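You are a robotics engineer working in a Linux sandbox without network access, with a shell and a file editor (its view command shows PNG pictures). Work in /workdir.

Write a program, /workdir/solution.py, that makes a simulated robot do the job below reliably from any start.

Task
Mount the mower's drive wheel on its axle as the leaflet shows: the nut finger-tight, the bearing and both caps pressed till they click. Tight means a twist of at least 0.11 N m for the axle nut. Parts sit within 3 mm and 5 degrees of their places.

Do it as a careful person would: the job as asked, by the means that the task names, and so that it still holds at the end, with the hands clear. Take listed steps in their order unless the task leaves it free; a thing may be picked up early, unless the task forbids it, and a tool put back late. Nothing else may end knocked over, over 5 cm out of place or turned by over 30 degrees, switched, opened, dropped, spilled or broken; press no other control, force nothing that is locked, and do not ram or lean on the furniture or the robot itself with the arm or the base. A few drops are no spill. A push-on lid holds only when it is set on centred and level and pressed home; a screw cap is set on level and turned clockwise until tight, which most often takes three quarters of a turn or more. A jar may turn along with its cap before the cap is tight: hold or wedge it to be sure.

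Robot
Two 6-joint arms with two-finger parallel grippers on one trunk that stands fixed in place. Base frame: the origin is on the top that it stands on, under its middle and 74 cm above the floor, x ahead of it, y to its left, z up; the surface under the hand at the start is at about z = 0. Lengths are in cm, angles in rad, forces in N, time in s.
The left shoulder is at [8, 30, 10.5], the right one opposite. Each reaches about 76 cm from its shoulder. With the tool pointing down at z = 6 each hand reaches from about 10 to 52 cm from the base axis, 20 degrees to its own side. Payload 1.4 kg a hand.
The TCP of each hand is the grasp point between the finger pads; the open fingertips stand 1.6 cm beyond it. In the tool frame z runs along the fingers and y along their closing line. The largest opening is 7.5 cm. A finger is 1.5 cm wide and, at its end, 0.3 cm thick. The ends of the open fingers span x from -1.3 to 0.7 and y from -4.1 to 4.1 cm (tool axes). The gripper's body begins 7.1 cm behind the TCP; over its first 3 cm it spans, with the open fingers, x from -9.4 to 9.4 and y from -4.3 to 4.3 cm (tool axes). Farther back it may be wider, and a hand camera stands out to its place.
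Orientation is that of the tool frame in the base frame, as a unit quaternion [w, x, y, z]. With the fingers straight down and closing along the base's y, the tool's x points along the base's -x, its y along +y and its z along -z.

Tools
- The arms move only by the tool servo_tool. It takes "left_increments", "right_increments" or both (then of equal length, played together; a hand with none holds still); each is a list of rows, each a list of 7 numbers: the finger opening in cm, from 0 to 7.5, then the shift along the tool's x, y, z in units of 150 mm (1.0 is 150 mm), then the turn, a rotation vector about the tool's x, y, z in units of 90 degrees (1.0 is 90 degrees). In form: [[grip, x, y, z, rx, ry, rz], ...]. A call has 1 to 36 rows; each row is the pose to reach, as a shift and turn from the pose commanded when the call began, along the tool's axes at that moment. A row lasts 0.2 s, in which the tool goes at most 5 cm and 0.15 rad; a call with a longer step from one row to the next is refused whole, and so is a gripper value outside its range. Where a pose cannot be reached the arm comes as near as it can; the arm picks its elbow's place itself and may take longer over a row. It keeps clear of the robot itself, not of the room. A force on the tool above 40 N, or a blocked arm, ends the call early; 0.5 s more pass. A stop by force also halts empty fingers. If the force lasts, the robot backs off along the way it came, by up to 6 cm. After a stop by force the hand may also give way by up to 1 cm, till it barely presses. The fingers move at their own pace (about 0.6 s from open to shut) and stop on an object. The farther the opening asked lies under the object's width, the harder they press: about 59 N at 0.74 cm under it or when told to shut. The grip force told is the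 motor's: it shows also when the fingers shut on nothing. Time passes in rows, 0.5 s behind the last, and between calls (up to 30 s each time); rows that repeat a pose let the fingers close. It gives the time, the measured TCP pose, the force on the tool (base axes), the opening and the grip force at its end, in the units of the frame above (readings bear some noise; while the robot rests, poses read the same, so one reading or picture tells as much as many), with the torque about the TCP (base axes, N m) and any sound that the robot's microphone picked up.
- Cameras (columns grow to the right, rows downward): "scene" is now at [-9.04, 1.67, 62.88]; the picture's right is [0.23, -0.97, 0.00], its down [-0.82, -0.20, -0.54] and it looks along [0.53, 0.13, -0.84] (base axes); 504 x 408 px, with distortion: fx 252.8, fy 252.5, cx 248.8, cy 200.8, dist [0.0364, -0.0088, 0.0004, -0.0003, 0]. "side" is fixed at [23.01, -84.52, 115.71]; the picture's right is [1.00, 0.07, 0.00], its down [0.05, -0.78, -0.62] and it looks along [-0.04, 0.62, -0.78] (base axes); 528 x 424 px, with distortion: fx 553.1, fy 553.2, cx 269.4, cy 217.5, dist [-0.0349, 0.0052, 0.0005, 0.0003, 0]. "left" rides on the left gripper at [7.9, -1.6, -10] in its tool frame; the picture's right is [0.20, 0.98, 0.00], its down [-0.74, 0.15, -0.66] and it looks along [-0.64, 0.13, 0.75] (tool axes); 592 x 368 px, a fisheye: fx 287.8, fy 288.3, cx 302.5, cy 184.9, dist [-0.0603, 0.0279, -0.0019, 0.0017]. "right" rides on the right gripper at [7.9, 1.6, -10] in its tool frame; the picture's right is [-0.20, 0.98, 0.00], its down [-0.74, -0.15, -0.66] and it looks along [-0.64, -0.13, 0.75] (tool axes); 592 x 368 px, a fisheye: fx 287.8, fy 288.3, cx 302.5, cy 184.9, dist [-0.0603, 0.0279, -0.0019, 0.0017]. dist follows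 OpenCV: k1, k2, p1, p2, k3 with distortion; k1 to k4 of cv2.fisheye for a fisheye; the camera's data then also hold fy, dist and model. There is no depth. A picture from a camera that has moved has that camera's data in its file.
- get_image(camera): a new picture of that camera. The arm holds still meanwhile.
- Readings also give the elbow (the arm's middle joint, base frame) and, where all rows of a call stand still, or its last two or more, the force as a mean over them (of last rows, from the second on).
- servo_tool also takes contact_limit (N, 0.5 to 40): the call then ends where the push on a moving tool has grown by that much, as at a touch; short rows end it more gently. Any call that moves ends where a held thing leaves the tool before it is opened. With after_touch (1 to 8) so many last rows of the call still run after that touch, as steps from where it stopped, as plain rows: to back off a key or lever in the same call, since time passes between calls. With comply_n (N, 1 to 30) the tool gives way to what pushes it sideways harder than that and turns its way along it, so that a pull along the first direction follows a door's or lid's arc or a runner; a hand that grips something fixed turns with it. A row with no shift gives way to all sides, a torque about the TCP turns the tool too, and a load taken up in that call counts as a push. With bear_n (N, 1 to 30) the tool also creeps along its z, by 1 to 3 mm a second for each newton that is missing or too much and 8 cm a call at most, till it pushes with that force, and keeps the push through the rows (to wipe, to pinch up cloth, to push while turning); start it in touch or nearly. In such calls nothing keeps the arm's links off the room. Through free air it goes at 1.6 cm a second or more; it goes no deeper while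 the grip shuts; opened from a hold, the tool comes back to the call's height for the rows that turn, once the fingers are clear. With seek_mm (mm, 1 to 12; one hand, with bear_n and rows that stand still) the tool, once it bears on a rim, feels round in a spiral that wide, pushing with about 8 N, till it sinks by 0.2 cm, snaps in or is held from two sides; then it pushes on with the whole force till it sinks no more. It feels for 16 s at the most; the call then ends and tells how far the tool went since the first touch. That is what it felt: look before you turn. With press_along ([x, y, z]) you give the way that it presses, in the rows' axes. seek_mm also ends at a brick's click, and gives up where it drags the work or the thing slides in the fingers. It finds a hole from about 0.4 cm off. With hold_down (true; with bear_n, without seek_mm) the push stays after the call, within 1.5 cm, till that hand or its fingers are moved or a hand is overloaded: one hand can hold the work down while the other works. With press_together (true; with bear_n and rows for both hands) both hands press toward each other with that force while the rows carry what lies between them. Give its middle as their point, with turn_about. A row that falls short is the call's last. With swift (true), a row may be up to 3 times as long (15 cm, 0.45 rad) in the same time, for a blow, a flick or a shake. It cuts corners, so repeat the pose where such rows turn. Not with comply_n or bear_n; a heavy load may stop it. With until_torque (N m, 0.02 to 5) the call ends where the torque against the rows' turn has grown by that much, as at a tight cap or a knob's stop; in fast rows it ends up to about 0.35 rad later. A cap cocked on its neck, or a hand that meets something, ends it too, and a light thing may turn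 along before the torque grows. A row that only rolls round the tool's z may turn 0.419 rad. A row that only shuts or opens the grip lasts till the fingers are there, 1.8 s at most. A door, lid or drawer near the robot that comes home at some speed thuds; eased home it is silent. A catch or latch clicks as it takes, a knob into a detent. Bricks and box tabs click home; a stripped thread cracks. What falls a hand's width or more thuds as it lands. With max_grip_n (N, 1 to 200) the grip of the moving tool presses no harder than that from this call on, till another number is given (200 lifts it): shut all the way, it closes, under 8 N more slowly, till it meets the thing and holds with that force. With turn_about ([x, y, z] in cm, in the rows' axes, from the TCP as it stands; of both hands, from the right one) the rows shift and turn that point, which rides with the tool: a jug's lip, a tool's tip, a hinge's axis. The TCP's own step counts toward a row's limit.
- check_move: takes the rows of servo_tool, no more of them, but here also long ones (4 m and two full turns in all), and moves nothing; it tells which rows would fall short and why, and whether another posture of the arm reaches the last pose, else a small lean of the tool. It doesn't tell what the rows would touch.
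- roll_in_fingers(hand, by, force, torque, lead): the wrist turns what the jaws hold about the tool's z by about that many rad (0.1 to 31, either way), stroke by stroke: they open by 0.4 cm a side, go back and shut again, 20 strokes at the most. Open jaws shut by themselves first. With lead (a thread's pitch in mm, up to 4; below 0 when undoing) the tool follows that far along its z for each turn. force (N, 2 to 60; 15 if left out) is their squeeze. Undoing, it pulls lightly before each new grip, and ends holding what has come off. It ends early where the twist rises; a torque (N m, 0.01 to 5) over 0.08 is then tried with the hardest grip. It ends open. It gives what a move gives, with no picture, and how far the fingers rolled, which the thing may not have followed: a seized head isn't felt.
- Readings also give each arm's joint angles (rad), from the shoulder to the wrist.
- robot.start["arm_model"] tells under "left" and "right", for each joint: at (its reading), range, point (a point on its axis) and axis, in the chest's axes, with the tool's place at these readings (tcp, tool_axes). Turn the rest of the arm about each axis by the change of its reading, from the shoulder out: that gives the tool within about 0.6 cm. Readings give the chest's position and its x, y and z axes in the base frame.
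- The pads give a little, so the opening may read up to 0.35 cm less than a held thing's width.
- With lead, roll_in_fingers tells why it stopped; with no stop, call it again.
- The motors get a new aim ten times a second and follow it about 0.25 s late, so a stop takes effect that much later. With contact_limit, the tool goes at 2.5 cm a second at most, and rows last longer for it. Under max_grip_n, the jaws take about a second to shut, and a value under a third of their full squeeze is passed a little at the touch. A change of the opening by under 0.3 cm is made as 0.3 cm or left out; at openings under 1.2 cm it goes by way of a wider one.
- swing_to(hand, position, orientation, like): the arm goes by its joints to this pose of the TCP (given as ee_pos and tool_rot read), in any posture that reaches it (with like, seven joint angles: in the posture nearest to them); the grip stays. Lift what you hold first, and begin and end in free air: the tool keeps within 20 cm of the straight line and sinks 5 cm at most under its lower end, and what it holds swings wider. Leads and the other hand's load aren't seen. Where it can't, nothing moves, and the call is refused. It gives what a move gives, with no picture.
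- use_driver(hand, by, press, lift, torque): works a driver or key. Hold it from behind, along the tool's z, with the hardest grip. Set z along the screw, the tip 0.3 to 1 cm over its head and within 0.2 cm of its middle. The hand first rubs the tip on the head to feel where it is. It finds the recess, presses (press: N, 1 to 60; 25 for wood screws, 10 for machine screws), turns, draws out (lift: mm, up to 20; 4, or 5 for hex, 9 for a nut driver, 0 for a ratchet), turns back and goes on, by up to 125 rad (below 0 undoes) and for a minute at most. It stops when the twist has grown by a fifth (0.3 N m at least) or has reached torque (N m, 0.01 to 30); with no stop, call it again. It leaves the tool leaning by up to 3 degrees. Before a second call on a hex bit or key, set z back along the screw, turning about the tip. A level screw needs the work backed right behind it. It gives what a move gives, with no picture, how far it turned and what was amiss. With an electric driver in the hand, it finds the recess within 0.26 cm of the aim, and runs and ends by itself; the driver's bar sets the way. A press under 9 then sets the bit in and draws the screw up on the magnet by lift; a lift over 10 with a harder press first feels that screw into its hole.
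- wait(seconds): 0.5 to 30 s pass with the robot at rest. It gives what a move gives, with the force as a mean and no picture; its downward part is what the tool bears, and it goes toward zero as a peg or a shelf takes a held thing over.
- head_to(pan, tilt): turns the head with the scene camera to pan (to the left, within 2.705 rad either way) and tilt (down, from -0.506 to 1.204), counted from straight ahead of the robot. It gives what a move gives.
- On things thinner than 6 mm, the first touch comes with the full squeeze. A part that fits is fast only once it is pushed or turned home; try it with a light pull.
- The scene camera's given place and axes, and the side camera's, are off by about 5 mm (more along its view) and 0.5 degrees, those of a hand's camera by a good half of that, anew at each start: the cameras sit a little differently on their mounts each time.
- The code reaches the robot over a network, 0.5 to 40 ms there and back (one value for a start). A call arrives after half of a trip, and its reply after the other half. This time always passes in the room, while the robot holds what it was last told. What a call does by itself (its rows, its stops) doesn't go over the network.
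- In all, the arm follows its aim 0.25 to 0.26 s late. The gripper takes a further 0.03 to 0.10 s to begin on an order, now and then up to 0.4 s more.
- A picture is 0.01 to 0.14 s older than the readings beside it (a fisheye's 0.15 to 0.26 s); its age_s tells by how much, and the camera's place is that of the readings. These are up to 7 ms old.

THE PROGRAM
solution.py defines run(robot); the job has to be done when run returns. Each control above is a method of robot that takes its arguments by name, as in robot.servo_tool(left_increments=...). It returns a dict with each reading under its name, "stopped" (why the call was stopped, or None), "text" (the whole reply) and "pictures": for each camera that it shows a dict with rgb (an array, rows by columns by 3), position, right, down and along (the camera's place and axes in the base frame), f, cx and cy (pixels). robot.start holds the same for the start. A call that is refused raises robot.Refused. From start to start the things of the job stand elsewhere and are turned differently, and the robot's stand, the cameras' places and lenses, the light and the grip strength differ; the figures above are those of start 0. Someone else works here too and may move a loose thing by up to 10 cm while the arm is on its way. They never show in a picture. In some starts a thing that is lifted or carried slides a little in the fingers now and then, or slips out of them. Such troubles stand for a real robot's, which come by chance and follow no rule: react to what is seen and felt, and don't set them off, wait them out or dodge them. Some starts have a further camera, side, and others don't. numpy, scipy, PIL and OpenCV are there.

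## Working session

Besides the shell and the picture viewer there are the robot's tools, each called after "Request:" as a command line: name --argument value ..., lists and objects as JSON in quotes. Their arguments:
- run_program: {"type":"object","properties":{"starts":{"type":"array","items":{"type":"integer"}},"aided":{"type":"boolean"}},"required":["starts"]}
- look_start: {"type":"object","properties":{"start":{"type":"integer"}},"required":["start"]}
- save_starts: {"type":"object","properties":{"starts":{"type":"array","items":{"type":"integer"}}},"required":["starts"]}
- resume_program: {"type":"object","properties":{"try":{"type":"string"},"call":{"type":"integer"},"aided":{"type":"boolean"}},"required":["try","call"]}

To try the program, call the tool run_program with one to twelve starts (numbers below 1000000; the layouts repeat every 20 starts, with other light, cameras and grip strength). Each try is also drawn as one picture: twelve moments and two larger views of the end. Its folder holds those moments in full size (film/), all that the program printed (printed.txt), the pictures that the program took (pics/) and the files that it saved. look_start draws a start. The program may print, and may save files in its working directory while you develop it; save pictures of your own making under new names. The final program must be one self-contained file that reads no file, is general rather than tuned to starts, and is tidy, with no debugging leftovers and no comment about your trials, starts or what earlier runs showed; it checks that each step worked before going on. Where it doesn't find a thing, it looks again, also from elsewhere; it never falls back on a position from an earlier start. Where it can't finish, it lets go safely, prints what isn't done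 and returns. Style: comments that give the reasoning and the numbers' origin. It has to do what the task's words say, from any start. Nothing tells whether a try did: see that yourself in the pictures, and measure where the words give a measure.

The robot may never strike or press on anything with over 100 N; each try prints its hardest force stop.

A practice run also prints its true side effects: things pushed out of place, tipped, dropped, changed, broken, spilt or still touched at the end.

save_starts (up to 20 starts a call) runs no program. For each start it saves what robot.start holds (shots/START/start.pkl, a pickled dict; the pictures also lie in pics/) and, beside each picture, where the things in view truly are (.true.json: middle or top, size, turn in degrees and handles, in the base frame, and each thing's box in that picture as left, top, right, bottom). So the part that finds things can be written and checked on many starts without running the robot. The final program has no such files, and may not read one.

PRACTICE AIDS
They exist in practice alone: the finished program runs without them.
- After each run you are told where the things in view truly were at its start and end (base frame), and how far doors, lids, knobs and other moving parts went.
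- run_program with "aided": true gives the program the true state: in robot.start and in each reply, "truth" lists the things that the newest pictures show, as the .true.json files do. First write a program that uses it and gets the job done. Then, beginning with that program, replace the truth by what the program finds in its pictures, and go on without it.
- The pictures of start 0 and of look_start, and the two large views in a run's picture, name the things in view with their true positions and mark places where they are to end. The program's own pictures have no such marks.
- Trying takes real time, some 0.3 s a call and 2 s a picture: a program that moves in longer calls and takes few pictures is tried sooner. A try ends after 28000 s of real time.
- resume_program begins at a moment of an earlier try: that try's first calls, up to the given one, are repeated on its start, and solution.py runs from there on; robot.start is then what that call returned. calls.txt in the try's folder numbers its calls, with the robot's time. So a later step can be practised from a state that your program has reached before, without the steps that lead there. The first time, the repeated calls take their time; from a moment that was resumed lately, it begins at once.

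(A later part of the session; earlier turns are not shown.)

```bash
cd /workdir; sed -n 80,270p src/a_geometry.py
```

```text
    a = np.arange(count) * 2 * np.pi / count
    return np.c_[radius * np.cos(a), radius * np.sin(a), np.full(count, z)]


def box(xs, ys, zs):
    return np.array([(x, y, z) for x in xs for y in ys for z in zs], float)


# ---------------------------------------------------------------- cameras

class Camera:
    """One picture with its lens and the pose it was taken from."""

    def __init__(self, picture):
        self.rgb = picture['rgb'].astype(np.float32)
        self.pose = frame(picture['position'], Rotation.from_matrix(
            np.array([picture['right'], picture['down'], picture['along']]).T).as_rotvec())
        self.focal = np.array([picture['f'], picture.get('fy', picture['f'])])
        self.centre = np.array([picture['cx'], picture['cy']])
        self.dist = np.array(picture['dist'])
        self.fisheye = picture['model'] == 'fisheye'
        self.hidden = np.zeros(self.rgb.shape[:2], np.uint8)

    def project(self, points):
        X = (points - self.pose[:3, 3]) @ self.pose[:3, :3]
        k = self.dist
        if self.fisheye:
            r = np.hypot(X[..., 0], X[..., 1]) + 1e-9
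            t = np.minimum(np.arctan2(r, X[..., 2]), 1.5)
            xy = X[..., :2] * (t * np.polyval([*k[::-1], 1], t * t) / r)[..., None]
        else:
            x, y = np.moveaxis((X[..., :2] / np.maximum(X[..., 2:], 1e-3)).clip(-9, 9), -1, 0)
            r2 = np.minimum(x * x + y * y, 4)
            d = np.polyval([k[4], k[1], k[0], 1], r2)
            xy = np.stack([x * d + 2 * k[2] * x * y + k[3] * (r2 + 2 * x * x),
                           y * d + k[2] * (r2 + 2 * y * y) + 2 * k[3] * x * y], -1)
        return xy * self.focal + self.centre

    def eye(self, T):
        """Where the camera is, in the frame of a thing."""
        return (inv(T) @ self.pose)[:3, 3]

    def cover(self, bodies):
        """The pixels that convex bodies (lists of points) cover."""
        mask = np.zeros_like(self.hidden)
        for points in bodies:
            way = points - self.pose[:3, 3]
            ahead = way @ self.pose[:3, 2] > .2 * norm(way, axis=1)
            if ahead.any():
                cv2.fillConvexPoly(mask, cv2.convexHull(self.project(points[ahead]).round().astype(np.int32)), 1)
        return mask

    def hide(self, bodies):
        self.hidden |= self.cover(bodies)

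    def sees(self, uv):
        rows, columns = self.hidden.shape
        u, v = np.moveaxis(uv.round().astype(int), -1, 0)
        inside = (u > 3) & (u < columns - 4) & (v > 3) & (v < rows - 4)
        if self.fisheye:                     # the lens's circle ends 60 degrees off its axis
            inside &= norm((uv - self.centre) / self.focal, axis=-1) < 0.97
        return inside & (self.hidden[v.clip(0, rows - 1), u.clip(0, columns - 1)] == 0)


def sample(image, uv, how=cv2.INTER_LINEAR):
    uv = uv.astype(np.float32)
    return cv2.remap(image, uv[..., 0], uv[..., 1], how, borderMode=cv2.BORDER_REPLICATE)


# ---------------------------------------------------------------- edge models
# A model is a table of edge points: place, tangent, outward direction, and the colour by which
# the inside outshines the outside (all zero: any change of colour counts).

LIGHT = np.full(3, 1 / 3)
DARK = -LIGHT
RED = np.array([1, -.7, -.3])
ORANGE = np.array([1., 0, -1])
BRASS = np.array([.2, .8, -1])
GREY = np.array([-1., 0, 1])
ANY = np.zeros(3)


def arc(radius, z, colour, count, middle=0., half=np.pi, at=(0, 0)):
    a = middle + half * (2 * (np.arange(count) + .5) / count - 1)
    out = np.c_[np.cos(a), np.sin(a), 0 * a]
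    return np.c_[radius * out + (*at, z), np.cross(UP, out), out, np.tile(colour, (count, 1))]


def edge(a, b, out, colour, count):
    a, b = np.array(a, float), np.array(b, float)
    points = a + np.outer((np.arange(count) + .5) / count, b - a)
    return np.c_[points, np.tile(np.r_[(b - a) / norm(b - a), out, colour], (count, 1))]


def flanks(radius, z0, z1, eye, colour, count, at=(0, 0)):
    """The two sides of an upright cylinder as seen from the eye."""
    way = eye[:2] - at
    half = np.arccos(min(radius / norm(way), .99))
    sides = []
    for a in np.arctan2(way[1], way[0]) + np.array([-half, half]):
        out = np.array([np.cos(a), np.sin(a), 0])
        sides.append(edge(radius * out + (*at, z0), radius * out + (*at, z1), out, colour, count))
    return np.concatenate(sides)


def near(radius, z, eye, colour, count, half=1.3):
    return arc(radius, z, colour, count, np.arctan2(eye[1], eye[0]), half)


def far(radius, z, eye, colour, count, half=1.4):
    return near(radius, z, -eye, colour, count, half)


def image_edges(cam, T, model):
    """Pixel, unit tangent and outward unit normal of each model point."""
    uv = cam.project(put(T, model[:, :3]))
    along = cam.project(put(T, model[:, :3] + .01 * model[:, 3:6])) - uv
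    out = cam.project(put(T, model[:, :3] + .01 * model[:, 6:9])) - uv
    along /= norm(along, axis=1, keepdims=True) + 1e-12
    normal = np.c_[along[:, 1], -along[:, 0]]
    return uv, along, normal * np.sign((normal * out).sum(1, keepdims=True))


def contrast(step, colour):
    """How strongly a step in colour (last axis) speaks for edges of these colours."""
    return np.where(colour.any(-1), (step * colour).sum(-1), norm(step, axis=-1) / 1.7)


def measure(cam, T, model, reach):
    """Finds each model edge within `reach` pixels, to a fraction of a pixel."""
    uv, along, normal = image_edges(cam, T, model)
    s = np.arange(-reach - 1, reach + 1.01, .5)
    line = uv[:, None] + s[:, None] * normal[:, None]
    profile = sum(sample(cam.rgb, line + k * along[:, None], cv2.INTER_CUBIC) for k in (-.8, 0, .8)) / 3
    step = contrast(profile[:, :-2] - profile[:, 2:], model[:, None, 9:])
    mid = step[:, 1:-1]
    peaks = np.where((mid >= step[:, :-2]) & (mid >= step[:, 2:]), mid * np.exp(-.5 * (s[2:-2] / reach) ** 2), -1)
    best, each = peaks.argmax(1), np.arange(len(model))
    a, b, c = (step[each, best + k] for k in range(3))
    offset = s[best + 2] + .25 * (a - c) / np.minimum(a - 2 * b + c, -1e-6)
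    seen = cam.sees(uv)
    return uv + offset[:, None] * normal, normal, seen, seen & (peaks.max(1) > 0) & (b > 2), b


def strengths(cam, T, model, shifts, blur):
    """The mean edge strength (0 to 1) under a model, for each of many shifts (base frame)."""
    smooth = cv2.GaussianBlur(cam.rgb, (0, 0), blur)
    _, _, normal = image_edges(cam, T, model)
    uv = cam.project(put(T, model[:, :3]) + shifts[:, None])
    step = sample(smooth, uv - .5 * normal) - sample(smooth, uv + .5 * normal)
    return (np.tanh(contrast(step, model[:, 9:]) / 5) * cam.sees(uv)).mean(1)


def scan(cam, T, model, shifts, blur=1.2):
    """The best of these shifts: its strength and the pose."""
    score = strengths(cam, T, model, shifts, blur)
    return score.max(), frame(shifts[score.argmax()]) @ T


def lattice(reach, step, heights=(0.,)):
    a = np.arange(-reach, reach + 1e-6, step)
    return np.stack(np.meshgrid(a, a, heights), -1).reshape(-1, 3)


class Fit:
    """A model laid on a picture. `spread` says how far each of the six coordinates may give."""

    def __init__(self, cam, edges, T, spread, reaches=(4, 3, 2, 1.5)):
        x, stiffness = np.zeros(6), np.diag(1 / np.asarray(spread, float) ** 2)
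        steps = nudge(1e-4 * np.r_[np.zeros((1, 6)), np.eye(6)])
        for reach in reaches:
            model = edges(cam.eye(T @ nudge(x)))
            found, normal, seen, good, strength = measure(cam, T @ nudge(x), model, reach)
            for _ in range(3):
                self.pose = T @ nudge(x)
                misses = ((cam.project(put(self.pose @ steps, model[:, :3])) - found) * normal).sum(-1)
                miss, slope = misses[0], (misses[1:] - misses[0]).T / 1e-4
                # Edges are good to half a pixel; those that miss by more count less and less.
                weight = good / (1 + (3 * miss / reach) ** 2) / .5
                self.slope, self.miss = slope * weight[:, None], miss * weight
                x = x - np.linalg.solve(self.slope.T @ self.slope + stiffness,
                                        self.slope.T @ self.miss + stiffness @ x)
        self.agree = good & (np.abs(miss) < .8)
        self.seen = seen.mean()
        self.share = self.agree.sum() / max(seen.sum(), 1)
        self.merit = (self.agree * np.tanh(strength / 8) - .3 * seen).sum()        # to compare different models
        self.points = put(self.pose, model[:, :3])  # DBG
```

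Request:
run_program --starts '[1024,1025,1026,1027,1028,1029,1030,1031,1032,1033,1034,1035]'

```text
start 1024: the program ran to its end; ended at 921 s after 471 calls; force stops 0; side effects: none; picture: runs/046_start1024/film.png
truly, at the start (base frame, cm): dust shield middle [43.7, -1.6, 0.8], turned 40.0 degrees; pinion gear middle [19.5, 14.0, 0.7], turned 169.0 degrees; drive wheel middle [31.8, 61.1, 2.2], turned -48.0 degrees; pinion cap middle [20.7, -13.1, 0.5], turned 139.0 degrees; wheel bearing middle [25.9, -2.0, 0.6], turned 148.0 degrees; axle nut middle [30.5, -17.5, 0.6], turned -115.0 degrees; hub cap middle [36.2, -24.4, 1.5], turned -92.0 degrees; carburetor middle [40.7, -39.5, 2.6], turned -102.0 degrees; insulator block middle [30.7, -39.3, 0.7], turned -82.0 degrees; carburetor gasket middle [37.0, -50.0, 1.5], turned -90.0 degrees; spacer plate middle [43.5, -50.0, 1.6], turned -90.0 degrees; gasket stand middle [37.0, -50.0, 0.7], turned -90.0 degrees; port gasket middle [30.5, -50.0, 1.5], turned -90.0 degrees; wheel leaflet middle [65.8, 26.6, 13.3], turned -89.0 degrees; hank of rope middle [69.0, -23.0, 4.4], turned -84.0 degrees
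truly, at the end (base frame, cm): dust shield middle [31.5, 26.1, 3.1], turned -91.0 degrees; pinion gear middle [36.5, 26.0, 3.3], turned -93.0 degrees; drive wheel middle [31.5, 26.0, 4.9], turned -137.0 degrees; pinion cap middle [36.5, 26.0, 4.5], turned -142.0 degrees; wheel bearing middle [31.5, 26.0, 6.7], turned -62.0 degrees; axle nut middle [31.5, 26.0, 8.0], turned 70.0 degrees; hub cap middle [31.5, 26.0, 7.6], turned 28.0 degrees; port gasket middle [30.5, -50.0, 1.5], turned -90.0 degrees; insulator block middle [30.7, -39.3, 0.7], turned -82.0 degrees; carburetor gasket middle [37.0, -50.0, 1.5], turned -90.0 degrees; gasket stand middle [37.0, -50.0, 0.7], turned -90.0 degrees; carburetor middle [40.7, -39.5, 2.6], turned -102.0 degrees; spacer plate middle [43.5, -50.0, 1.6], turned -90.0 degrees; air cleaner base middle [30.5, -87.0, 0.6], turned -86.0 degrees
Trouble: the pinion cap is not where it was seen
Trouble: the drive wheel is not gripped: the opening is 4.7 cm
The drive wheel is mounted.

start 1025: the program ran to its end; ended at 942 s after 490 calls; force stops 0; side effects: none; picture: runs/046_start1025/film.png
truly, at the start (base frame, cm): dust shield middle [31.3, -6.4, 0.8], turned -162.0 degrees; pinion gear middle [41.5, -23.3, 0.7], turned 51.0 degrees; drive wheel middle [27.1, 45.3, 2.2], turned 66.0 degrees; pinion cap middle [45.3, -2.5, 0.5], turned 154.0 degrees; wheel bearing middle [19.6, -22.3, 0.6], turned 59.0 degrees; axle nut middle [12.5, 12.1, 0.6], turned -138.0 degrees; hub cap middle [12.4, -5.3, 1.5], turned 59.0 degrees; carburetor middle [35.7, -49.5, 2.6], turned -102.0 degrees; wheel leaflet middle [60.2, 13.8, 13.3], turned -89.0 degrees; hank of rope middle [64.0, -33.0, 4.4], turned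 -84.0 degrees; insulator block middle [25.7, -49.3, 0.7], turned -82.0 degrees; spacer plate middle [38.5, -60.0, 1.6], turned -90.0 degrees; carburetor gasket middle [32.0, -60.0, 1.5], turned -90.0 degrees; gasket stand middle [32.0, -60.0, 0.7], turned -90.0 degrees; port gasket middle [25.5, -60.0, 1.5], turned -90.0 degrees; paint can middle [61.0, 64.0, 7.9], turned -70.0 degrees
truly, at the end (base frame, cm): dust shield middle [26.5, 16.0, 3.1], turned -90.0 degrees; pinion gear middle [31.5, 16.0, 3.3], turned -102.0 degrees; drive wheel middle [26.5, 16.0, 4.9], turned 5.0 degrees; wheel bearing middle [26.5, 16.0, 6.7], turned 27.0 degrees; axle nut middle [26.5, 16.0, 8.0], turned 49.0 degrees; hub cap middle [26.5, 16.0, 7.6], turned 98.0 degrees; insulator block middle [25.7, -49.3, 0.7], turned -82.0 degrees; port gasket middle [25.5, -60.0, 1.5], turned -90.0 degrees; carburetor gasket middle [32.0, -60.0, 1.5], turned -90.0 degrees; gasket stand middle [32.0, -60.0, 0.7], turned -90.0 degrees; carburetor middle [35.7, -49.5, 2.6], turned -102.0 degrees; spacer plate middle [38.5, -60.0, 1.6], turned -90.0 degrees
The drive wheel is mounted.

start 1026: the program ran to its end; ended at 906 s after 471 calls; force stops 0; side effects: none; picture: runs/046_start1026/film.png
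truly, at the start (base frame, cm): dust shield middle [41.5, -11.1, 0.8], turned -157.0 degrees; pinion gear middle [47.4, 11.3, 0.7], turned -16.0 degrees; drive wheel middle [30.3, 38.0, 2.2], turned -166.0 degrees; pinion cap middle [49.5, 18.4, 0.5], turned -132.0 degrees; wheel bearing middle [28.2, -31.2, 0.6], turned -169.0 degrees; axle nut middle [20.1, -1.3, 0.6], turned -131.0 degrees; hub cap middle [48.8, -28.6, 1.5], turned -95.0 degrees; carburetor middle [40.7, -49.5, 2.6], turned -102.0 degrees; insulator block middle [30.7, -49.3, 0.7], turned -82.0 degrees; hank of rope middle [69.0, -33.0, 4.4], turned -84.0 degrees; wheel leaflet middle [66.3, 10.2, 13.3], turned -91.0 degrees; carburetor gasket middle [37.0, -60.0, 1.5], turned -90.0 degrees; spacer plate middle [43.5, -60.0, 1.6], turned -90.0 degrees; gasket stand middle [37.0, -60.0, 0.7], turned -90.0 degrees; port gasket middle [30.5, -60.0, 1.5], turned -90.0 degrees; paint can middle [66.0, 64.0, 7.9], turned -70.0 degrees
truly, at the end (base frame, cm): dust shield middle [31.6, 16.0, 3.1], turned -90.0 degrees; pinion gear middle [36.5, 16.0, 3.3], turned -27.0 degrees; drive wheel middle [31.5, 16.0, 4.9], turned 154.0 degrees; pinion cap middle [36.5, 16.0, 4.5], turned -31.0 degrees; wheel bearing middle [31.5, 16.0, 6.7], turned 63.0 degrees; axle nut middle [31.5, 16.0, 8.0], turned -10.0 degrees; hub cap middle [31.5, 16.0, 7.6], turned 14.0 degrees; insulator block middle [30.7, -49.3, 0.7], turned -82.0 degrees; port gasket middle [30.5, -60.0, 1.5], turned -90.0 degrees; carburetor gasket middle [37.0, -60.0, 1.5], turned -90.0 degrees; gasket stand middle [37.0, -60.0, 0.7], turned -90.0 degrees; carburetor middle [40.7, -49.5, 2.6], turned -102.0 degrees; spacer plate middle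 [43.5, -60.0, 1.6], turned -90.0 degrees
Trouble: the dust shield is not where it was seen
The drive wheel is mounted.

start 1027: the program ran to its end; ended at 897 s after 469 calls; force stops 0; side effects: none; picture: runs/046_start1027/film.png
truly, at the start (base frame, cm): dust shield middle [41.7, -9.4, 0.8], turned -178.0 degrees; pinion gear middle [27.8, -18.7, 0.7], turned 88.0 degrees; drive wheel middle [29.7, 48.0, 2.2], turned 3.0 degrees; pinion cap middle [37.9, 9.9, 0.5], turned 178.0 degrees; wheel bearing middle [20.7, 17.8, 0.6], turned -111.0 degrees; axle nut middle [25.7, -11.7, 0.6], turned 103.0 degrees; hub cap middle [28.2, 2.7, 1.5], turned 162.0 degrees; carburetor middle [40.7, -39.5, 2.6], turned -102.0 degrees; insulator block middle [30.7, -39.3, 0.7], turned -82.0 degrees; carburetor gasket middle [37.0, -50.0, 1.5], turned -90.0 degrees; spacer plate middle [43.5, -50.0, 1.6], turned -90.0 degrees; gasket stand middle [37.0, -50.0, 0.7], turned -90.0 degrees; port gasket middle [30.5, -50.0, 1.5], turned -90.0 degrees; wheel leaflet middle [62.8, 16.0, 13.3], turned -85.0 degrees; hank of rope middle [69.0, -23.0, 4.4], turned -84.0 degrees
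truly, at the end (base frame, cm): dust shield middle [31.5, 26.0, 3.1], turned -90.0 degrees; pinion gear middle [36.5, 26.0, 3.3], turned -167.0 degrees; drive wheel middle [31.5, 26.0, 4.9], turned -46.0 degrees; pinion cap middle [36.5, 26.0, 4.5], turned -133.0 degrees; wheel bearing middle [31.5, 26.0, 6.7], turned -64.0 degrees; axle nut middle [31.5, 26.0, 8.0], turned 10.0 degrees; hub cap middle [31.5, 26.0, 7.6], turned -158.0 degrees; port gasket middle [30.5, -50.0, 1.5], turned -90.0 degrees; insulator block middle [30.7, -39.3, 0.7], turned -82.0 degrees; carburetor gasket middle [37.0, -50.0, 1.5], turned -90.0 degrees; gasket stand middle [37.0, -50.0, 0.7], turned -90.0 degrees; carburetor middle [40.7, -39.5, 2.6], turned -102.0 degrees; spacer plate middle [43.5, -50.0, 1.6], turned -90.0 degrees
Trouble: the wheel bearing is not where it was seen
Trouble: the left arm was stopped: stopped in row 6 (left hand): the held thing left the tool; the commanded pose is now the measured one
The drive wheel is mounted.

start 1028: the program ran to its end; ended at 951 s after 495 calls; force stops 0; side effects: none; picture: runs/046_start1028/film.png
truly, at the start (base frame, cm): dust shield middle [33.5, -13.2, 0.8], turned 166.0 degrees; pinion gear middle [54.6, -5.5, 0.7], turned 16.0 degrees; drive wheel middle [34.6, 37.3, 2.2], turned 56.0 degrees; pinion cap middle [25.1, -33.0, 0.5], turned 144.0 degrees; wheel bearing middle [33.7, -1.4, 0.6], turned 179.0 degrees; axle nut middle [45.6, 2.5, 0.6], turned -28.0 degrees; hub cap middle [47.2, -37.8, 1.5], turned -122.0 degrees; carburetor middle [40.7, -49.5, 2.6], turned -102.0 degrees; wheel leaflet middle [63.5, 21.0, 13.3], turned -93.0 degrees; insulator block middle [30.7, -49.3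, 0.7], turned -82.0 degrees; hank of rope middle [69.0, -33.0, 4.4], turned -84.0 degrees; carburetor gasket middle [37.0, -60.0, 1.5], turned -90.0 degrees; spacer plate middle [43.5, -60.0, 1.6], turned -90.0 degrees; gasket stand middle [37.0, -60.0, 0.7], turned -90.0 degrees; port gasket middle [30.5, -60.0, 1.5], turned -90.0 degrees; paint can middle [66.0, 64.0, 7.9], turned -70.0 degrees
truly, at the end (base frame, cm): dust shield middle [31.5, 16.0, 3.1], turned -89.0 degrees; pinion gear middle [36.5, 16.0, 3.3], turned 60.0 degrees; drive wheel middle [31.5, 16.0, 4.9], turned 14.0 degrees; pinion cap middle [36.5, 16.0, 4.5], turned -86.0 degrees; wheel bearing middle [31.5, 16.0, 6.7], turned 140.0 degrees; axle nut middle [31.5, 16.0, 8.0], turned 169.0 degrees; hub cap middle [31.5, 16.0, 7.6], turned 0.0 degrees; insulator block middle [30.7, -49.3, 0.7], turned -82.0 degrees; port gasket middle [30.5, -60.0, 1.5], turned -90.0 degrees; carburetor gasket middle [37.0, -60.0, 1.5], turned -90.0 degrees; gasket stand middle [37.0, -60.0, 0.7], turned -90.0 degrees; carburetor middle [40.7, -49.5, 2.6], turned -102.0 degrees; spacer plate middle [43.5, -60.0, 1.6], turned -90.0 degrees
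The drive wheel is mounted.

start 1029: the program ran to its end; ended at 870 s after 492 calls; force stops 0; side effects: none; picture: runs/046_start1029/film.png
truly, at the start (base frame, cm): dust shield middle [26.6, -16.3, 0.8], turned -78.0 degrees; pinion gear middle [40.4, 19.8, 0.7], turned 141.0 degrees; drive wheel middle [60.5, 22.1, 2.2], turned 26.0 degrees; pinion cap middle [23.4, 14.4, 0.5], turned -80.0 degrees; wheel bearing middle [11.0, -19.6, 0.6], turned 51.0 degrees; axle nut middle [17.5, -35.0, 0.6], turned -149.0 degrees; hub cap middle [12.3, 16.8, 1.5], turned -40.0 degrees; hank of rope middle [25.5, -50.9, 4.4], turned -129.0 degrees; wheel leaflet middle [62.5, -10.5, 13.3], turned -136.0 degrees; carburetor middle [-6.2, -42.6, 2.6], turned -147.0 degrees
truly, at the end (base frame, cm): dust shield middle [33.6, 10.3, 3.1], turned -136.0 degrees; pinion gear middle [37.1, 6.7, 3.3], turned 14.0 degrees; drive wheel middle [33.6, 10.3, 4.9], turned -8.0 degrees; pinion cap middle [37.1, 6.7, 4.5], turned -144.0 degrees; wheel bearing middle [33.6, 10.3, 6.7], turned 65.0 degrees; hub cap middle [33.6, 10.3, 7.6], turned -56.0 degrees; hank of rope middle [25.5, -50.9, 4.4], turned -129.0 degrees; carburetor middle [-6.2, -42.6, 2.6], turned -147.0 degrees; spacer plate middle [-11.6, -52.0, 1.6], turned -135.0 degrees; insulator block middle [-13.2, -35.4, 0.7], turned -127.0 degrees; carburetor gasket middle [-16.2, -47.4, 1.5], turned -135.0 degrees; gasket stand middle [-16.3, -47.4, 0.7], turned -135.0 degrees; port gasket middle [-20.8, -42.8, 1.5], turned -135.0 degrees
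The drive wheel is mounted.

start 1030: the program ran to its end; ended at 907 s after 475 calls; force stops 0; side effects: none; picture: runs/046_start1030/film.png
truly, at the start (base frame, cm): dust shield middle [37.5, -6.7, 0.8], turned 58.0 degrees; pinion gear middle [18.6, -24.1, 0.7], turned 74.0 degrees; drive wheel middle [26.9, 46.3, 2.2], turned -77.0 degrees; pinion cap middle [11.4, 4.5, 0.5], turned 59.0 degrees; wheel bearing middle [18.1, 7.2, 0.6], turned -29.0 degrees; axle nut middle [8.0, -12.7, 0.6], turned -72.0 degrees; hub cap middle [33.3, -21.7, 1.5], turned 78.0 degrees; carburetor middle [35.7, -49.5, 2.6], turned -102.0 degrees; wheel leaflet middle [59.8, 15.5, 13.3], turned -87.0 degrees; hank of rope middle [64.0, -33.0, 4.4], turned -84.0 degrees; insulator block middle [25.7, -49.3, 0.7], turned -82.0 degrees; spacer plate middle [38.5, -60.0, 1.6], turned -90.0 degrees; carburetor gasket middle [32.0, -60.0, 1.5], turned -90.0 degrees; gasket stand middle [32.0, -60.0, 0.7], turned -90.0 degrees; port gasket middle [25.5, -60.0, 1.5], turned -90.0 degrees; paint can middle [61.0, 64.0, 7.9], turned -70.0 degrees
truly, at the end (base frame, cm): dust shield middle [26.5, 16.0, 3.1], turned -90.0 degrees; pinion gear middle [31.5, 16.0, 3.3], turned -64.0 degrees; drive wheel middle [26.5, 16.0, 4.9], turned -137.0 degrees; pinion cap middle [31.5, 16.0, 4.5], turned 109.0 degrees; wheel bearing middle [26.5, 16.0, 6.7], turned -90.0 degrees; axle nut middle [26.5, 16.0, 8.0], turned -9.0 degrees; hub cap middle [26.5, 16.0, 7.6], turned -123.0 degrees; insulator block middle [25.7, -49.3, 0.7], turned -82.0 degrees; port gasket middle [25.5, -60.0, 1.5], turned -90.0 degrees; carburetor gasket middle [32.0, -60.0, 1.5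], turned -90.0 degrees; gasket stand middle [32.0, -60.0, 0.7], turned -90.0 degrees; carburetor middle [35.7, -49.5, 2.6], turned -102.0 degrees; spacer plate middle [38.5, -60.0, 1.6], turned -90.0 degrees
The drive wheel is mounted.

start 1031: the program ran to its end; ended at 923 s after 483 calls; force stops 0; side effects: none; picture: runs/046_start1031/film.png
truly, at the start (base frame, cm): dust shield middle [34.7, -5.1, 0.8], turned -37.0 degrees; pinion gear middle [19.3, 7.9, 0.7], turned 12.0 degrees; drive wheel middle [34.6, 46.5, 2.2], turned -20.0 degrees; pinion cap middle [14.1, -14.6, 0.5], turned -89.0 degrees; wheel bearing middle [45.9, 22.1, 0.6], turned 89.0 degrees; axle nut middle [37.4, -31.9, 0.6], turned 123.0 degrees; hub cap middle [23.7, -23.1, 1.5], turned 162.0 degrees; carburetor middle [35.7, -49.5, 2.6], turned -102.0 degrees; wheel leaflet middle [60.9, 14.9, 13.3], turned -91.0 degrees; hank of rope middle [64.0, -33.0, 4.4], turned -84.0 degrees; insulator block middle [25.7, -49.3, 0.7], turned -82.0 degrees; spacer plate middle [38.5, -60.0, 1.6], turned -90.0 degrees; carburetor gasket middle [32.0, -60.0, 1.5], turned -90.0 degrees; gasket stand middle [32.0, -60.0, 0.7], turned -90.0 degrees; port gasket middle [25.5, -60.0, 1.5], turned -90.0 degrees; paint can middle [61.0, 64.0, 7.9], turned -70.0 degrees
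truly, at the end (base frame, cm): dust shield middle [26.5, 16.1, 3.1], turned -90.0 degrees; pinion gear middle [31.5, 16.0, 3.3], turned -40.0 degrees; drive wheel middle [26.5, 16.0, 4.9], turned -80.0 degrees; pinion cap middle [31.5, 16.0, 4.5], turned -39.0 degrees; wheel bearing middle [26.5, 16.0, 6.7], turned 113.0 degrees; axle nut middle [26.5, 16.0, 8.0], turned 48.0 degrees; hub cap middle [26.5, 16.0, 7.6], turned -128.0 degrees; insulator block middle [25.7, -49.3, 0.7], turned -82.0 degrees; port gasket middle [25.5, -60.0, 1.5], turned -90.0 degrees; carburetor gasket middle [32.0, -60.0, 1.5], turned -90.0 degrees; gasket stand middle [32.0, -60.0, 0.7], turned -90.0 degrees; carburetor middle [35.7, -49.5, 2.6], turned -102.0 degrees; spacer plate middle [38.5, -60.0, 1.6], turned -90.0 degrees
Trouble: the wheel bearing is not where it was seen
The drive wheel is mounted.

start 1032: the program ran to its end; ended at 343 s after 204 calls; force stops 0; side effects: none; picture: runs/046_start1032/film.png
truly, at the start (base frame, cm): dust shield middle [33.1, -43.4, 0.8], turned 94.0 degrees; pinion gear middle [36.2, -28.5, 0.7], turned 23.0 degrees; drive wheel middle [22.4, 5.1, 2.2], turned -124.0 degrees; pinion cap middle [20.0, -28.1, 0.5], turned 73.0 degrees; wheel bearing middle [25.1, -24.9, 0.6], turned -153.0 degrees; axle nut middle [15.7, -60.9, 0.6], turned -33.0 degrees; hub cap middle [57.1, -54.0, 1.5], turned -47.0 degrees; paint can middle [66.0, 34.0, 7.9], turned -70.0 degrees; wheel leaflet middle [57.6, -3.9, 13.3], turned -71.0 degrees
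truly, at the end (base frame, cm): dust shield middle [31.5, -14.0, 3.1], turned -90.0 degrees; pinion gear middle [36.2, -28.5, 0.7], turned 23.0 degrees; drive wheel middle [22.4, 5.1, 2.2], turned -124.0 degrees; pinion cap middle [20.0, -28.1, 0.5], turned 73.0 degrees; wheel bearing middle [20.5, -50.8, 0.6], turned 147.0 degrees; axle nut middle [15.7, -60.9, 0.6], turned -33.0 degrees; hub cap middle [57.1, -54.0, 1.5], turned -47.0 degrees; paint can middle [66.0, 34.0, 7.9], turned -70.0 degrees
Trouble: the pinion gear is not where it was seen
Trouble: the pinion gear is not where it was seen
Trouble: the right arm cannot reach [  3.5 -42.7  11.1]
Trouble: the right arm cannot reach [  3.5 -42.6  11.1]
Trouble: the right arm cannot reach [  3.6 -42.6  11.1]
Trouble: the right arm cannot reach [  3.6 -42.5  11.1]
Trouble: the right arm cannot reach [  3.6 -42.5  11.1]
Trouble: the right arm cannot reach [  3.6 -42.5  11.1]
Trouble: the right arm cannot reach [  3.6 -42.5  11.1]
Stopped: 9 attempts at one step have failed
The hands could not be put away: the right arm cannot reach [  3.6 -42.5  11.1]
Not mounted: pinion gear, pinion cap, drive wheel, wheel bearing, axle nut, hub cap

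start 1033: the program ran to its end; ended at 981 s after 506 calls; force stops 0; side effects: none; picture: runs/046_start1033/film.png
truly, at the start (base frame, cm): dust shield middle [43.7, -13.4, 0.8], turned -14.0 degrees; pinion gear middle [18.5, -31.8, 0.7], turned 161.0 degrees; drive wheel middle [38.7, 39.6, 2.2], turned -54.0 degrees; pinion cap middle [29.0, -13.8, 0.5], turned -7.0 degrees; wheel bearing middle [34.4, -28.3, 0.6], turned 41.0 degrees; axle nut middle [26.8, -21.7, 0.6], turned 68.0 degrees; hub cap middle [41.6, -27.7, 1.5], turned 107.0 degrees; carburetor middle [40.7, -49.5, 2.6], turned -102.0 degrees; insulator block middle [30.7, -49.3, 0.7], turned -82.0 degrees; wheel leaflet middle [64.8, 16.5, 13.3], turned -89.0 degrees; hank of rope middle [69.0, -33.0, 4.4], turned -84.0 degrees; carburetor gasket middle [37.0, -60.0, 1.5], turned -90.0 degrees; spacer plate middle [43.5, -60.0, 1.6], turned -90.0 degrees; gasket stand middle [37.0, -60.0, 0.7], turned -90.0 degrees; port gasket middle [30.5, -60.0, 1.5], turned -90.0 degrees; paint can middle [66.0, 64.0, 7.9], turned -70.0 degrees
truly, at the end (base frame, cm): dust shield middle [31.5, 16.1, 3.1], turned -90.0 degrees; pinion gear middle [36.5, 16.0, 3.3], turned -21.0 degrees; drive wheel middle [31.5, 16.0, 4.9], turned -95.0 degrees; wheel bearing middle [31.5, 16.0, 6.7], turned -100.0 degrees; axle nut middle [31.5, 16.0, 8.0], turned -74.0 degrees; hub cap middle [31.5, 16.0, 7.6], turned -103.0 degrees; insulator block middle [30.7, -49.3, 0.7], turned -82.0 degrees; port gasket middle [30.5, -60.0, 1.5], turned -90.0 degrees; carburetor gasket middle [37.0, -60.0, 1.5], turned -90.0 degrees; gasket stand middle [37.0, -60.0, 0.7], turned -90.0 degrees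; carburetor middle [40.7, -49.5, 2.6], turned -102.0 degrees; spacer plate middle [43.5, -60.0, 1.6], turned -90.0 degrees
The drive wheel is mounted.

start 1034: the program ran to its end; ended at 1002 s after 514 calls; force stops 0; side effects: none; picture: runs/046_start1034/film.png
truly, at the start (base frame, cm): dust shield middle [53.5, -22.0, 0.8], turned -170.0 degrees; pinion gear middle [58.8, -1.7, 0.7], turned 79.0 degrees; drive wheel middle [38.7, 54.1, 2.2], turned -130.0 degrees; pinion cap middle [27.1, -0.3, 0.5], turned -2.0 degrees; wheel bearing middle [49.7, 4.7, 0.6], turned -133.0 degrees; axle nut middle [42.1, -7.7, 0.6], turned -148.0 degrees; hub cap middle [37.7, -29.5, 1.5], turned -163.0 degrees; carburetor middle [40.7, -49.5, 2.6], turned -102.0 degrees; wheel leaflet middle [64.2, 24.0, 13.3], turned -90.0 degrees; insulator block middle [30.7, -49.3, 0.7], turned -82.0 degrees; hank of rope middle [69.0, -33.0, 4.4], turned -84.0 degrees; carburetor gasket middle [37.0, -60.0, 1.5], turned -90.0 degrees; spacer plate middle [43.5, -60.0, 1.6], turned -90.0 degrees; gasket stand middle [37.0, -60.0, 0.7], turned -90.0 degrees; port gasket middle [30.5, -60.0, 1.5], turned -90.0 degrees; paint can middle [66.0, 64.0, 7.9], turned -70.0 degrees
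truly, at the end (base frame, cm): pinion gear middle [36.5, 16.0, 3.3], turned 175.0 degrees; drive wheel middle [31.5, 16.0, 4.9], turned 170.0 degrees; pinion cap middle [36.5, 16.0, 4.5], turned 78.0 degrees; wheel bearing middle [31.5, 16.0, 6.7], turned -24.0 degrees; axle nut middle [31.5, 16.0, 8.0], turned 49.0 degrees; hub cap middle [31.5, 16.0, 7.6], turned 6.0 degrees; insulator block middle [30.7, -49.3, 0.7], turned -82.0 degrees; port gasket middle [30.5, -60.0, 1.5], turned -90.0 degrees; carburetor gasket middle [37.0, -60.0, 1.5], turned -90.0 degrees; gasket stand middle [37.0, -60.0, 0.7], turned -90.0 degrees; carburetor middle [40.7, -49.5, 2.6], turned -102.0 degrees; spacer plate middle [43.5, -60.0, 1.6], turned -90.0 degrees
The drive wheel is mounted.

start 1035: the program ran to its end; ended at 850 s after 466 calls; force stops 0; side effects: none; picture: runs/046_start1035/film.png
truly, at the start (base frame, cm): dust shield middle [42.4, -3.5, 0.8], turned -8.0 degrees; pinion gear middle [35.4, 9.0, 0.7], turned 148.0 degrees; drive wheel middle [24.6, 52.2, 2.2], turned -22.0 degrees; pinion cap middle [26.1, 21.0, 0.5], turned 63.0 degrees; wheel bearing middle [47.9, -21.3, 0.6], turned -58.0 degrees; axle nut middle [22.5, -9.4, 0.6], turned -39.0 degrees; hub cap middle [26.0, 7.6, 1.5], turned 155.0 degrees; carburetor middle [40.7, -39.5, 2.6], turned -102.0 degrees; insulator block middle [30.7, -39.3, 0.7], turned -82.0 degrees; carburetor gasket middle [37.0, -50.0, 1.5], turned -90.0 degrees; spacer plate middle [43.5, -50.0, 1.6], turned -90.0 degrees; gasket stand middle [37.0, -50.0, 0.7], turned -90.0 degrees; port gasket middle [30.5, -50.0, 1.5], turned -90.0 degrees; wheel leaflet middle [65.9, 25.0, 13.3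], turned -90.0 degrees; hank of rope middle [69.0, -23.0, 4.4], turned -84.0 degrees
truly, at the end (base frame, cm): dust shield middle [31.6, 26.0, 3.1], turned -91.0 degrees; pinion gear middle [36.5, 26.0, 3.3], turned -132.0 degrees; drive wheel middle [31.5, 26.0, 4.9], turned -71.0 degrees; pinion cap middle [36.5, 26.0, 4.5], turned 103.0 degrees; wheel bearing middle [31.5, 26.0, 6.7], turned -37.0 degrees; axle nut middle [31.5, 26.0, 8.0], turned 71.0 degrees; hub cap middle [31.5, 26.0, 7.6], turned -155.0 degrees; port gasket middle [30.5, -50.0, 1.5], turned -90.0 degrees; insulator block middle [30.7, -39.3, 0.7], turned -82.0 degrees; carburetor gasket middle [37.0, -50.0, 1.5], turned -90.0 degrees; gasket stand middle [37.0, -50.0, 0.7], turned -90.0 degrees; carburetor middle [40.7, -39.5, 2.6], turned -102.0 degrees; spacer plate middle [43.5, -50.0, 1.6], turned -90.0 degrees
The drive wheel is mounted.
```

```bash
cd /workdir; ls runs/046_start1032 runs/046_start1032/pics | head -80; tail -60 runs/046_start1032/calls.txt | cut -c1-220
```

```text
runs/046_start1032:
calls.txt
film
film.png
pics
printed.txt
solution.py

runs/046_start1032/pics:
000_left.json
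000_left.png
000_right.json
000_right.png
000_scene.json
000_scene.png
000_side.json
000_side.png
002_scene.json
002_scene.png
004_scene.json
004_scene.png
006_scene.json
006_scene.png
008_left.json
008_left.png
012_right.json
012_right.png
016_scene.json
016_scene.png
018_scene.json
018_scene.png
020_scene.json
020_scene.png
023_left.json
023_left.png
025_left.json
025_left.png
028_left.json
028_left.png
030_left.json
030_left.png
033_left.json
033_left.png
035_left.json
035_left.png
040_right.json
040_right.png
042_right.json
042_right.png
045_right.json
045_right.png
047_right.json
047_right.png
050_right.json
050_right.png
052_right.json
052_right.png
053_right.json
053_right.png
059_scene.json
059_scene.png
061_scene.json
061_scene.png
063_scene.json
063_scene.png
065_left.json
065_left.png
068_left.json
068_left.png
070_left.json
070_left.png
074_right.json
074_right.png
076_right.json
076_right.png
079_right.json
079_right.png
081_right.json
081_right.png
084_right.json
145 250.5 s check_move
146 254.6 s servo_tool
147 254.7 s get_image
148 255.9 s servo_tool
149 257.3 s servo_tool
150 259.6 s servo_tool
151 259.8 s get_image
152 265.6 s servo_tool
153 267.6 s servo_tool
154 269.1 s head_to
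155 269.1 s get_image
156 271.2 s head_to
157 271.3 s get_image
158 273.9 s head_to
159 273.9 s get_image
160 276.8 s servo_tool
161 276.9 s get_image
162 280.4 s servo_tool
163 280.4 s get_image
164 284.0 s servo_tool
165 284.0 s get_image
166 289.0 s servo_tool
167 291.4 s servo_tool
168 291.4 s get_image
169 294.9 s servo_tool
170 294.9 s get_image
171 298.3 s servo_tool
172 298.3 s get_image
173 301.9 s servo_tool
174 302.0 s get_image
175 305.6 s servo_tool
176 305.6 s get_image
177 311.8 s servo_tool
178 313.2 s servo_tool
179 314.7 s head_to
180 314.8 s get_image
181 317.0 s head_to
182 317.1 s get_image
183 319.8 s head_to
184 319.9 s get_image
185 322.1 s check_move
186 322.2 s check_move
187 325.3 s servo_tool
188 325.3 s get_image
189 326.6 s servo_tool
190 328.0 s servo_tool
191 328.9 s servo_tool
192 330.3 s servo_tool
193 331.2 s servo_tool
194 332.4 s servo_tool
195 333.3 s servo_tool
196 334.5 s servo_tool
197 335.4 s servo_tool
198 336.6 s servo_tool
199 337.5 s servo_tool
200 338.7 s servo_tool
201 339.6 s servo_tool
202 340.8 s servo_tool
203 341.7 s servo_tool
204 342.9 s servo_tool
```

View /workdir/runs/046_start1032/film.png

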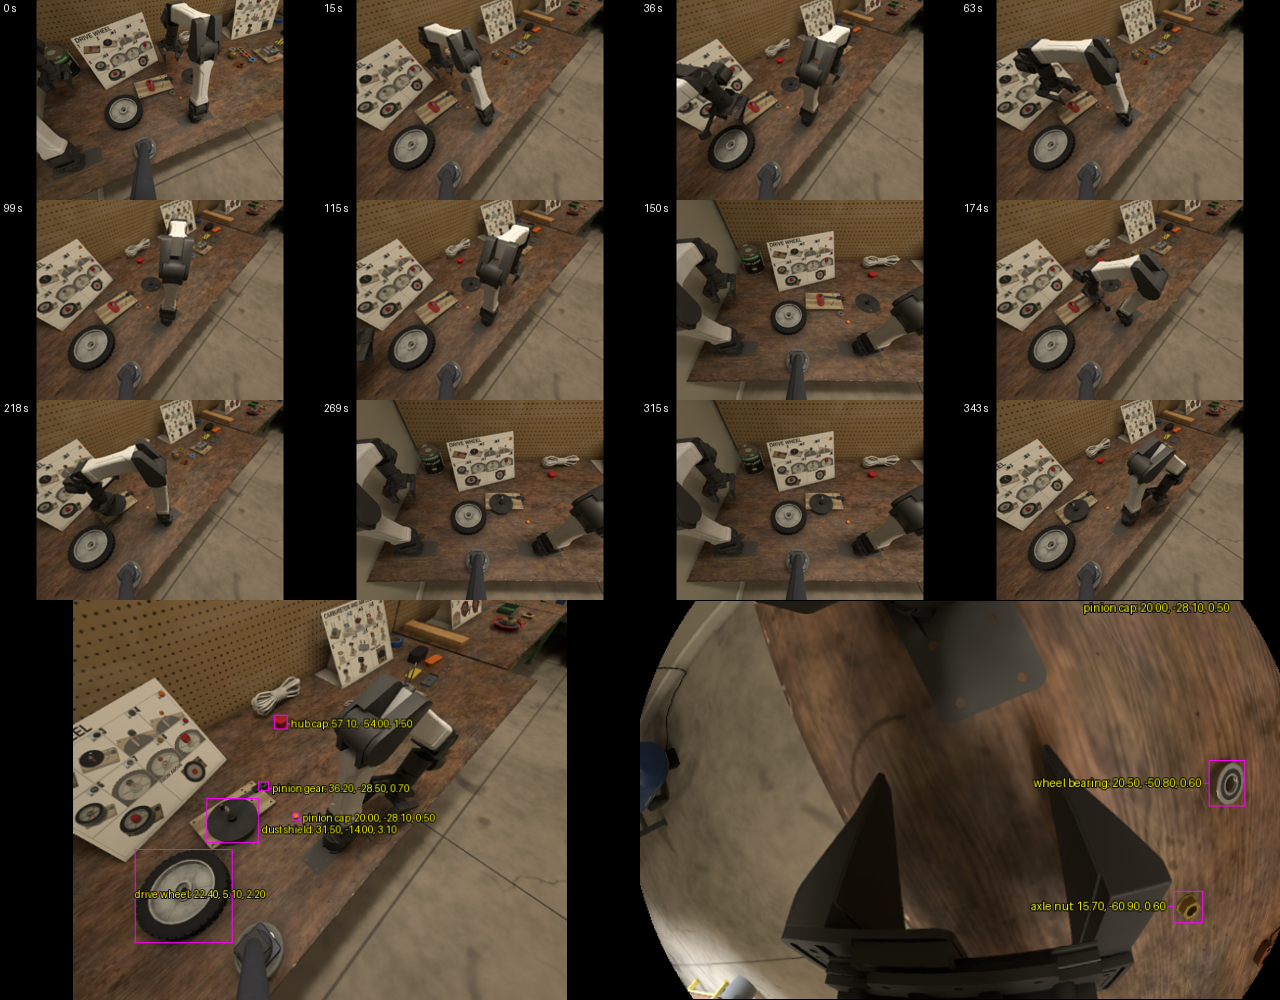

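```bash
cd /workdir; cp solution.py dev/fallback3.py; cp dev/drv_full.py solution.py; cat dev/drv_full.py; cat dev/lg.sh; ls dev
```

```text
import sys
sys.path.insert(0,'/workdir/dev')
from dbg import *
ST['limit']=4500
#!/bin/bash
# lg.sh run from to [n]
grep -v -e "calibrate" -e "  fit .* held" -e " seat:" -e "stopped: None {}" /workdir/runs/$1/log.txt | cut -c1-${W:-190} | awk "/$2/,/${3:-zzzz}/" | head -${4:-70}
__pycache__
armmask.py
cam.py
core.py
crop.py
data.py
dbg.py
drv_drop.py
drv_flip.py
drv_full.py
dry.py
ed.py
edge.py
evalspots.py
ex.py
fallback1.py
fallback2.py
fallback3.py
geo_board.py
geo_board2.py
geo_finger.py
geo_parts.py
geo_s.py
geo_w2.py
hole.py
hull.py
kin.py
lg.sh
maps.py
mont.py
plans.py
sag.py
sag2.py
sag3.py
sag4.py
sig.py
sig2.py
t_drop.py
t_far.py
t_hole.py
t_opt.py
t_pose.py
t_room.py
t_wheel.py
views.pkl
zoom.py
```

Request:
run_program --starts '[1032]'

```text
start 1032: the program ran to its end; ended at 372 s after 215 calls; force stops 0; side effects: none; picture: runs/047_start1032/film.png
truly, at the start (base frame, cm): dust shield middle [33.1, -43.4, 0.8], turned 94.0 degrees; pinion gear middle [36.2, -28.5, 0.7], turned 23.0 degrees; drive wheel middle [22.4, 5.1, 2.2], turned -124.0 degrees; pinion cap middle [20.0, -28.1, 0.5], turned 73.0 degrees; wheel bearing middle [25.1, -24.9, 0.6], turned -153.0 degrees; axle nut middle [15.7, -60.9, 0.6], turned -33.0 degrees; hub cap middle [57.1, -54.0, 1.5], turned -47.0 degrees; paint can middle [66.0, 34.0, 7.9], turned -70.0 degrees; wheel leaflet middle [57.6, -3.9, 13.3], turned -71.0 degrees
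truly, at the end (base frame, cm): dust shield middle [31.5, -13.9, 3.1], turned -89.0 degrees; pinion gear middle [36.2, -28.5, 0.7], turned 23.0 degrees; drive wheel middle [22.4, 5.1, 2.2], turned -124.0 degrees; pinion cap middle [20.0, -28.1, 0.5], turned 73.0 degrees; wheel bearing middle [20.5, -50.9, 0.6], turned 125.0 degrees; axle nut middle [15.7, -60.9, 0.6], turned -33.0 degrees; hub cap middle [57.1, -54.0, 1.5], turned -47.0 degrees; paint can middle [66.0, 34.0, 7.9], turned -70.0 degrees
Trouble: the wheel bearing is not where it was seen
Trouble: the pinion gear is not where it was seen
Trouble: the pinion gear is not where it was seen
Trouble: the pinion gear is not where it was seen
Trouble: the pinion gear is not where it was seen
Trouble: the right arm cannot reach [  3.9 -42.9  11.1]
Trouble: the right arm cannot reach [  3.9 -42.9  11.1]
Trouble: the right arm cannot reach [  3.9 -42.9  11.1]
Trouble: the right arm cannot reach [  3.9 -42.9  11.1]
Trouble: the right arm cannot reach [  3.9 -42.9  11.1]
Stopped: 9 attempts at one step have failed
The hands could not be put away: the right arm cannot reach [  3.9 -42.9  11.1]
Not mounted: pinion gear, pinion cap, drive wheel, wheel bearing, axle nut, hub cap
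```

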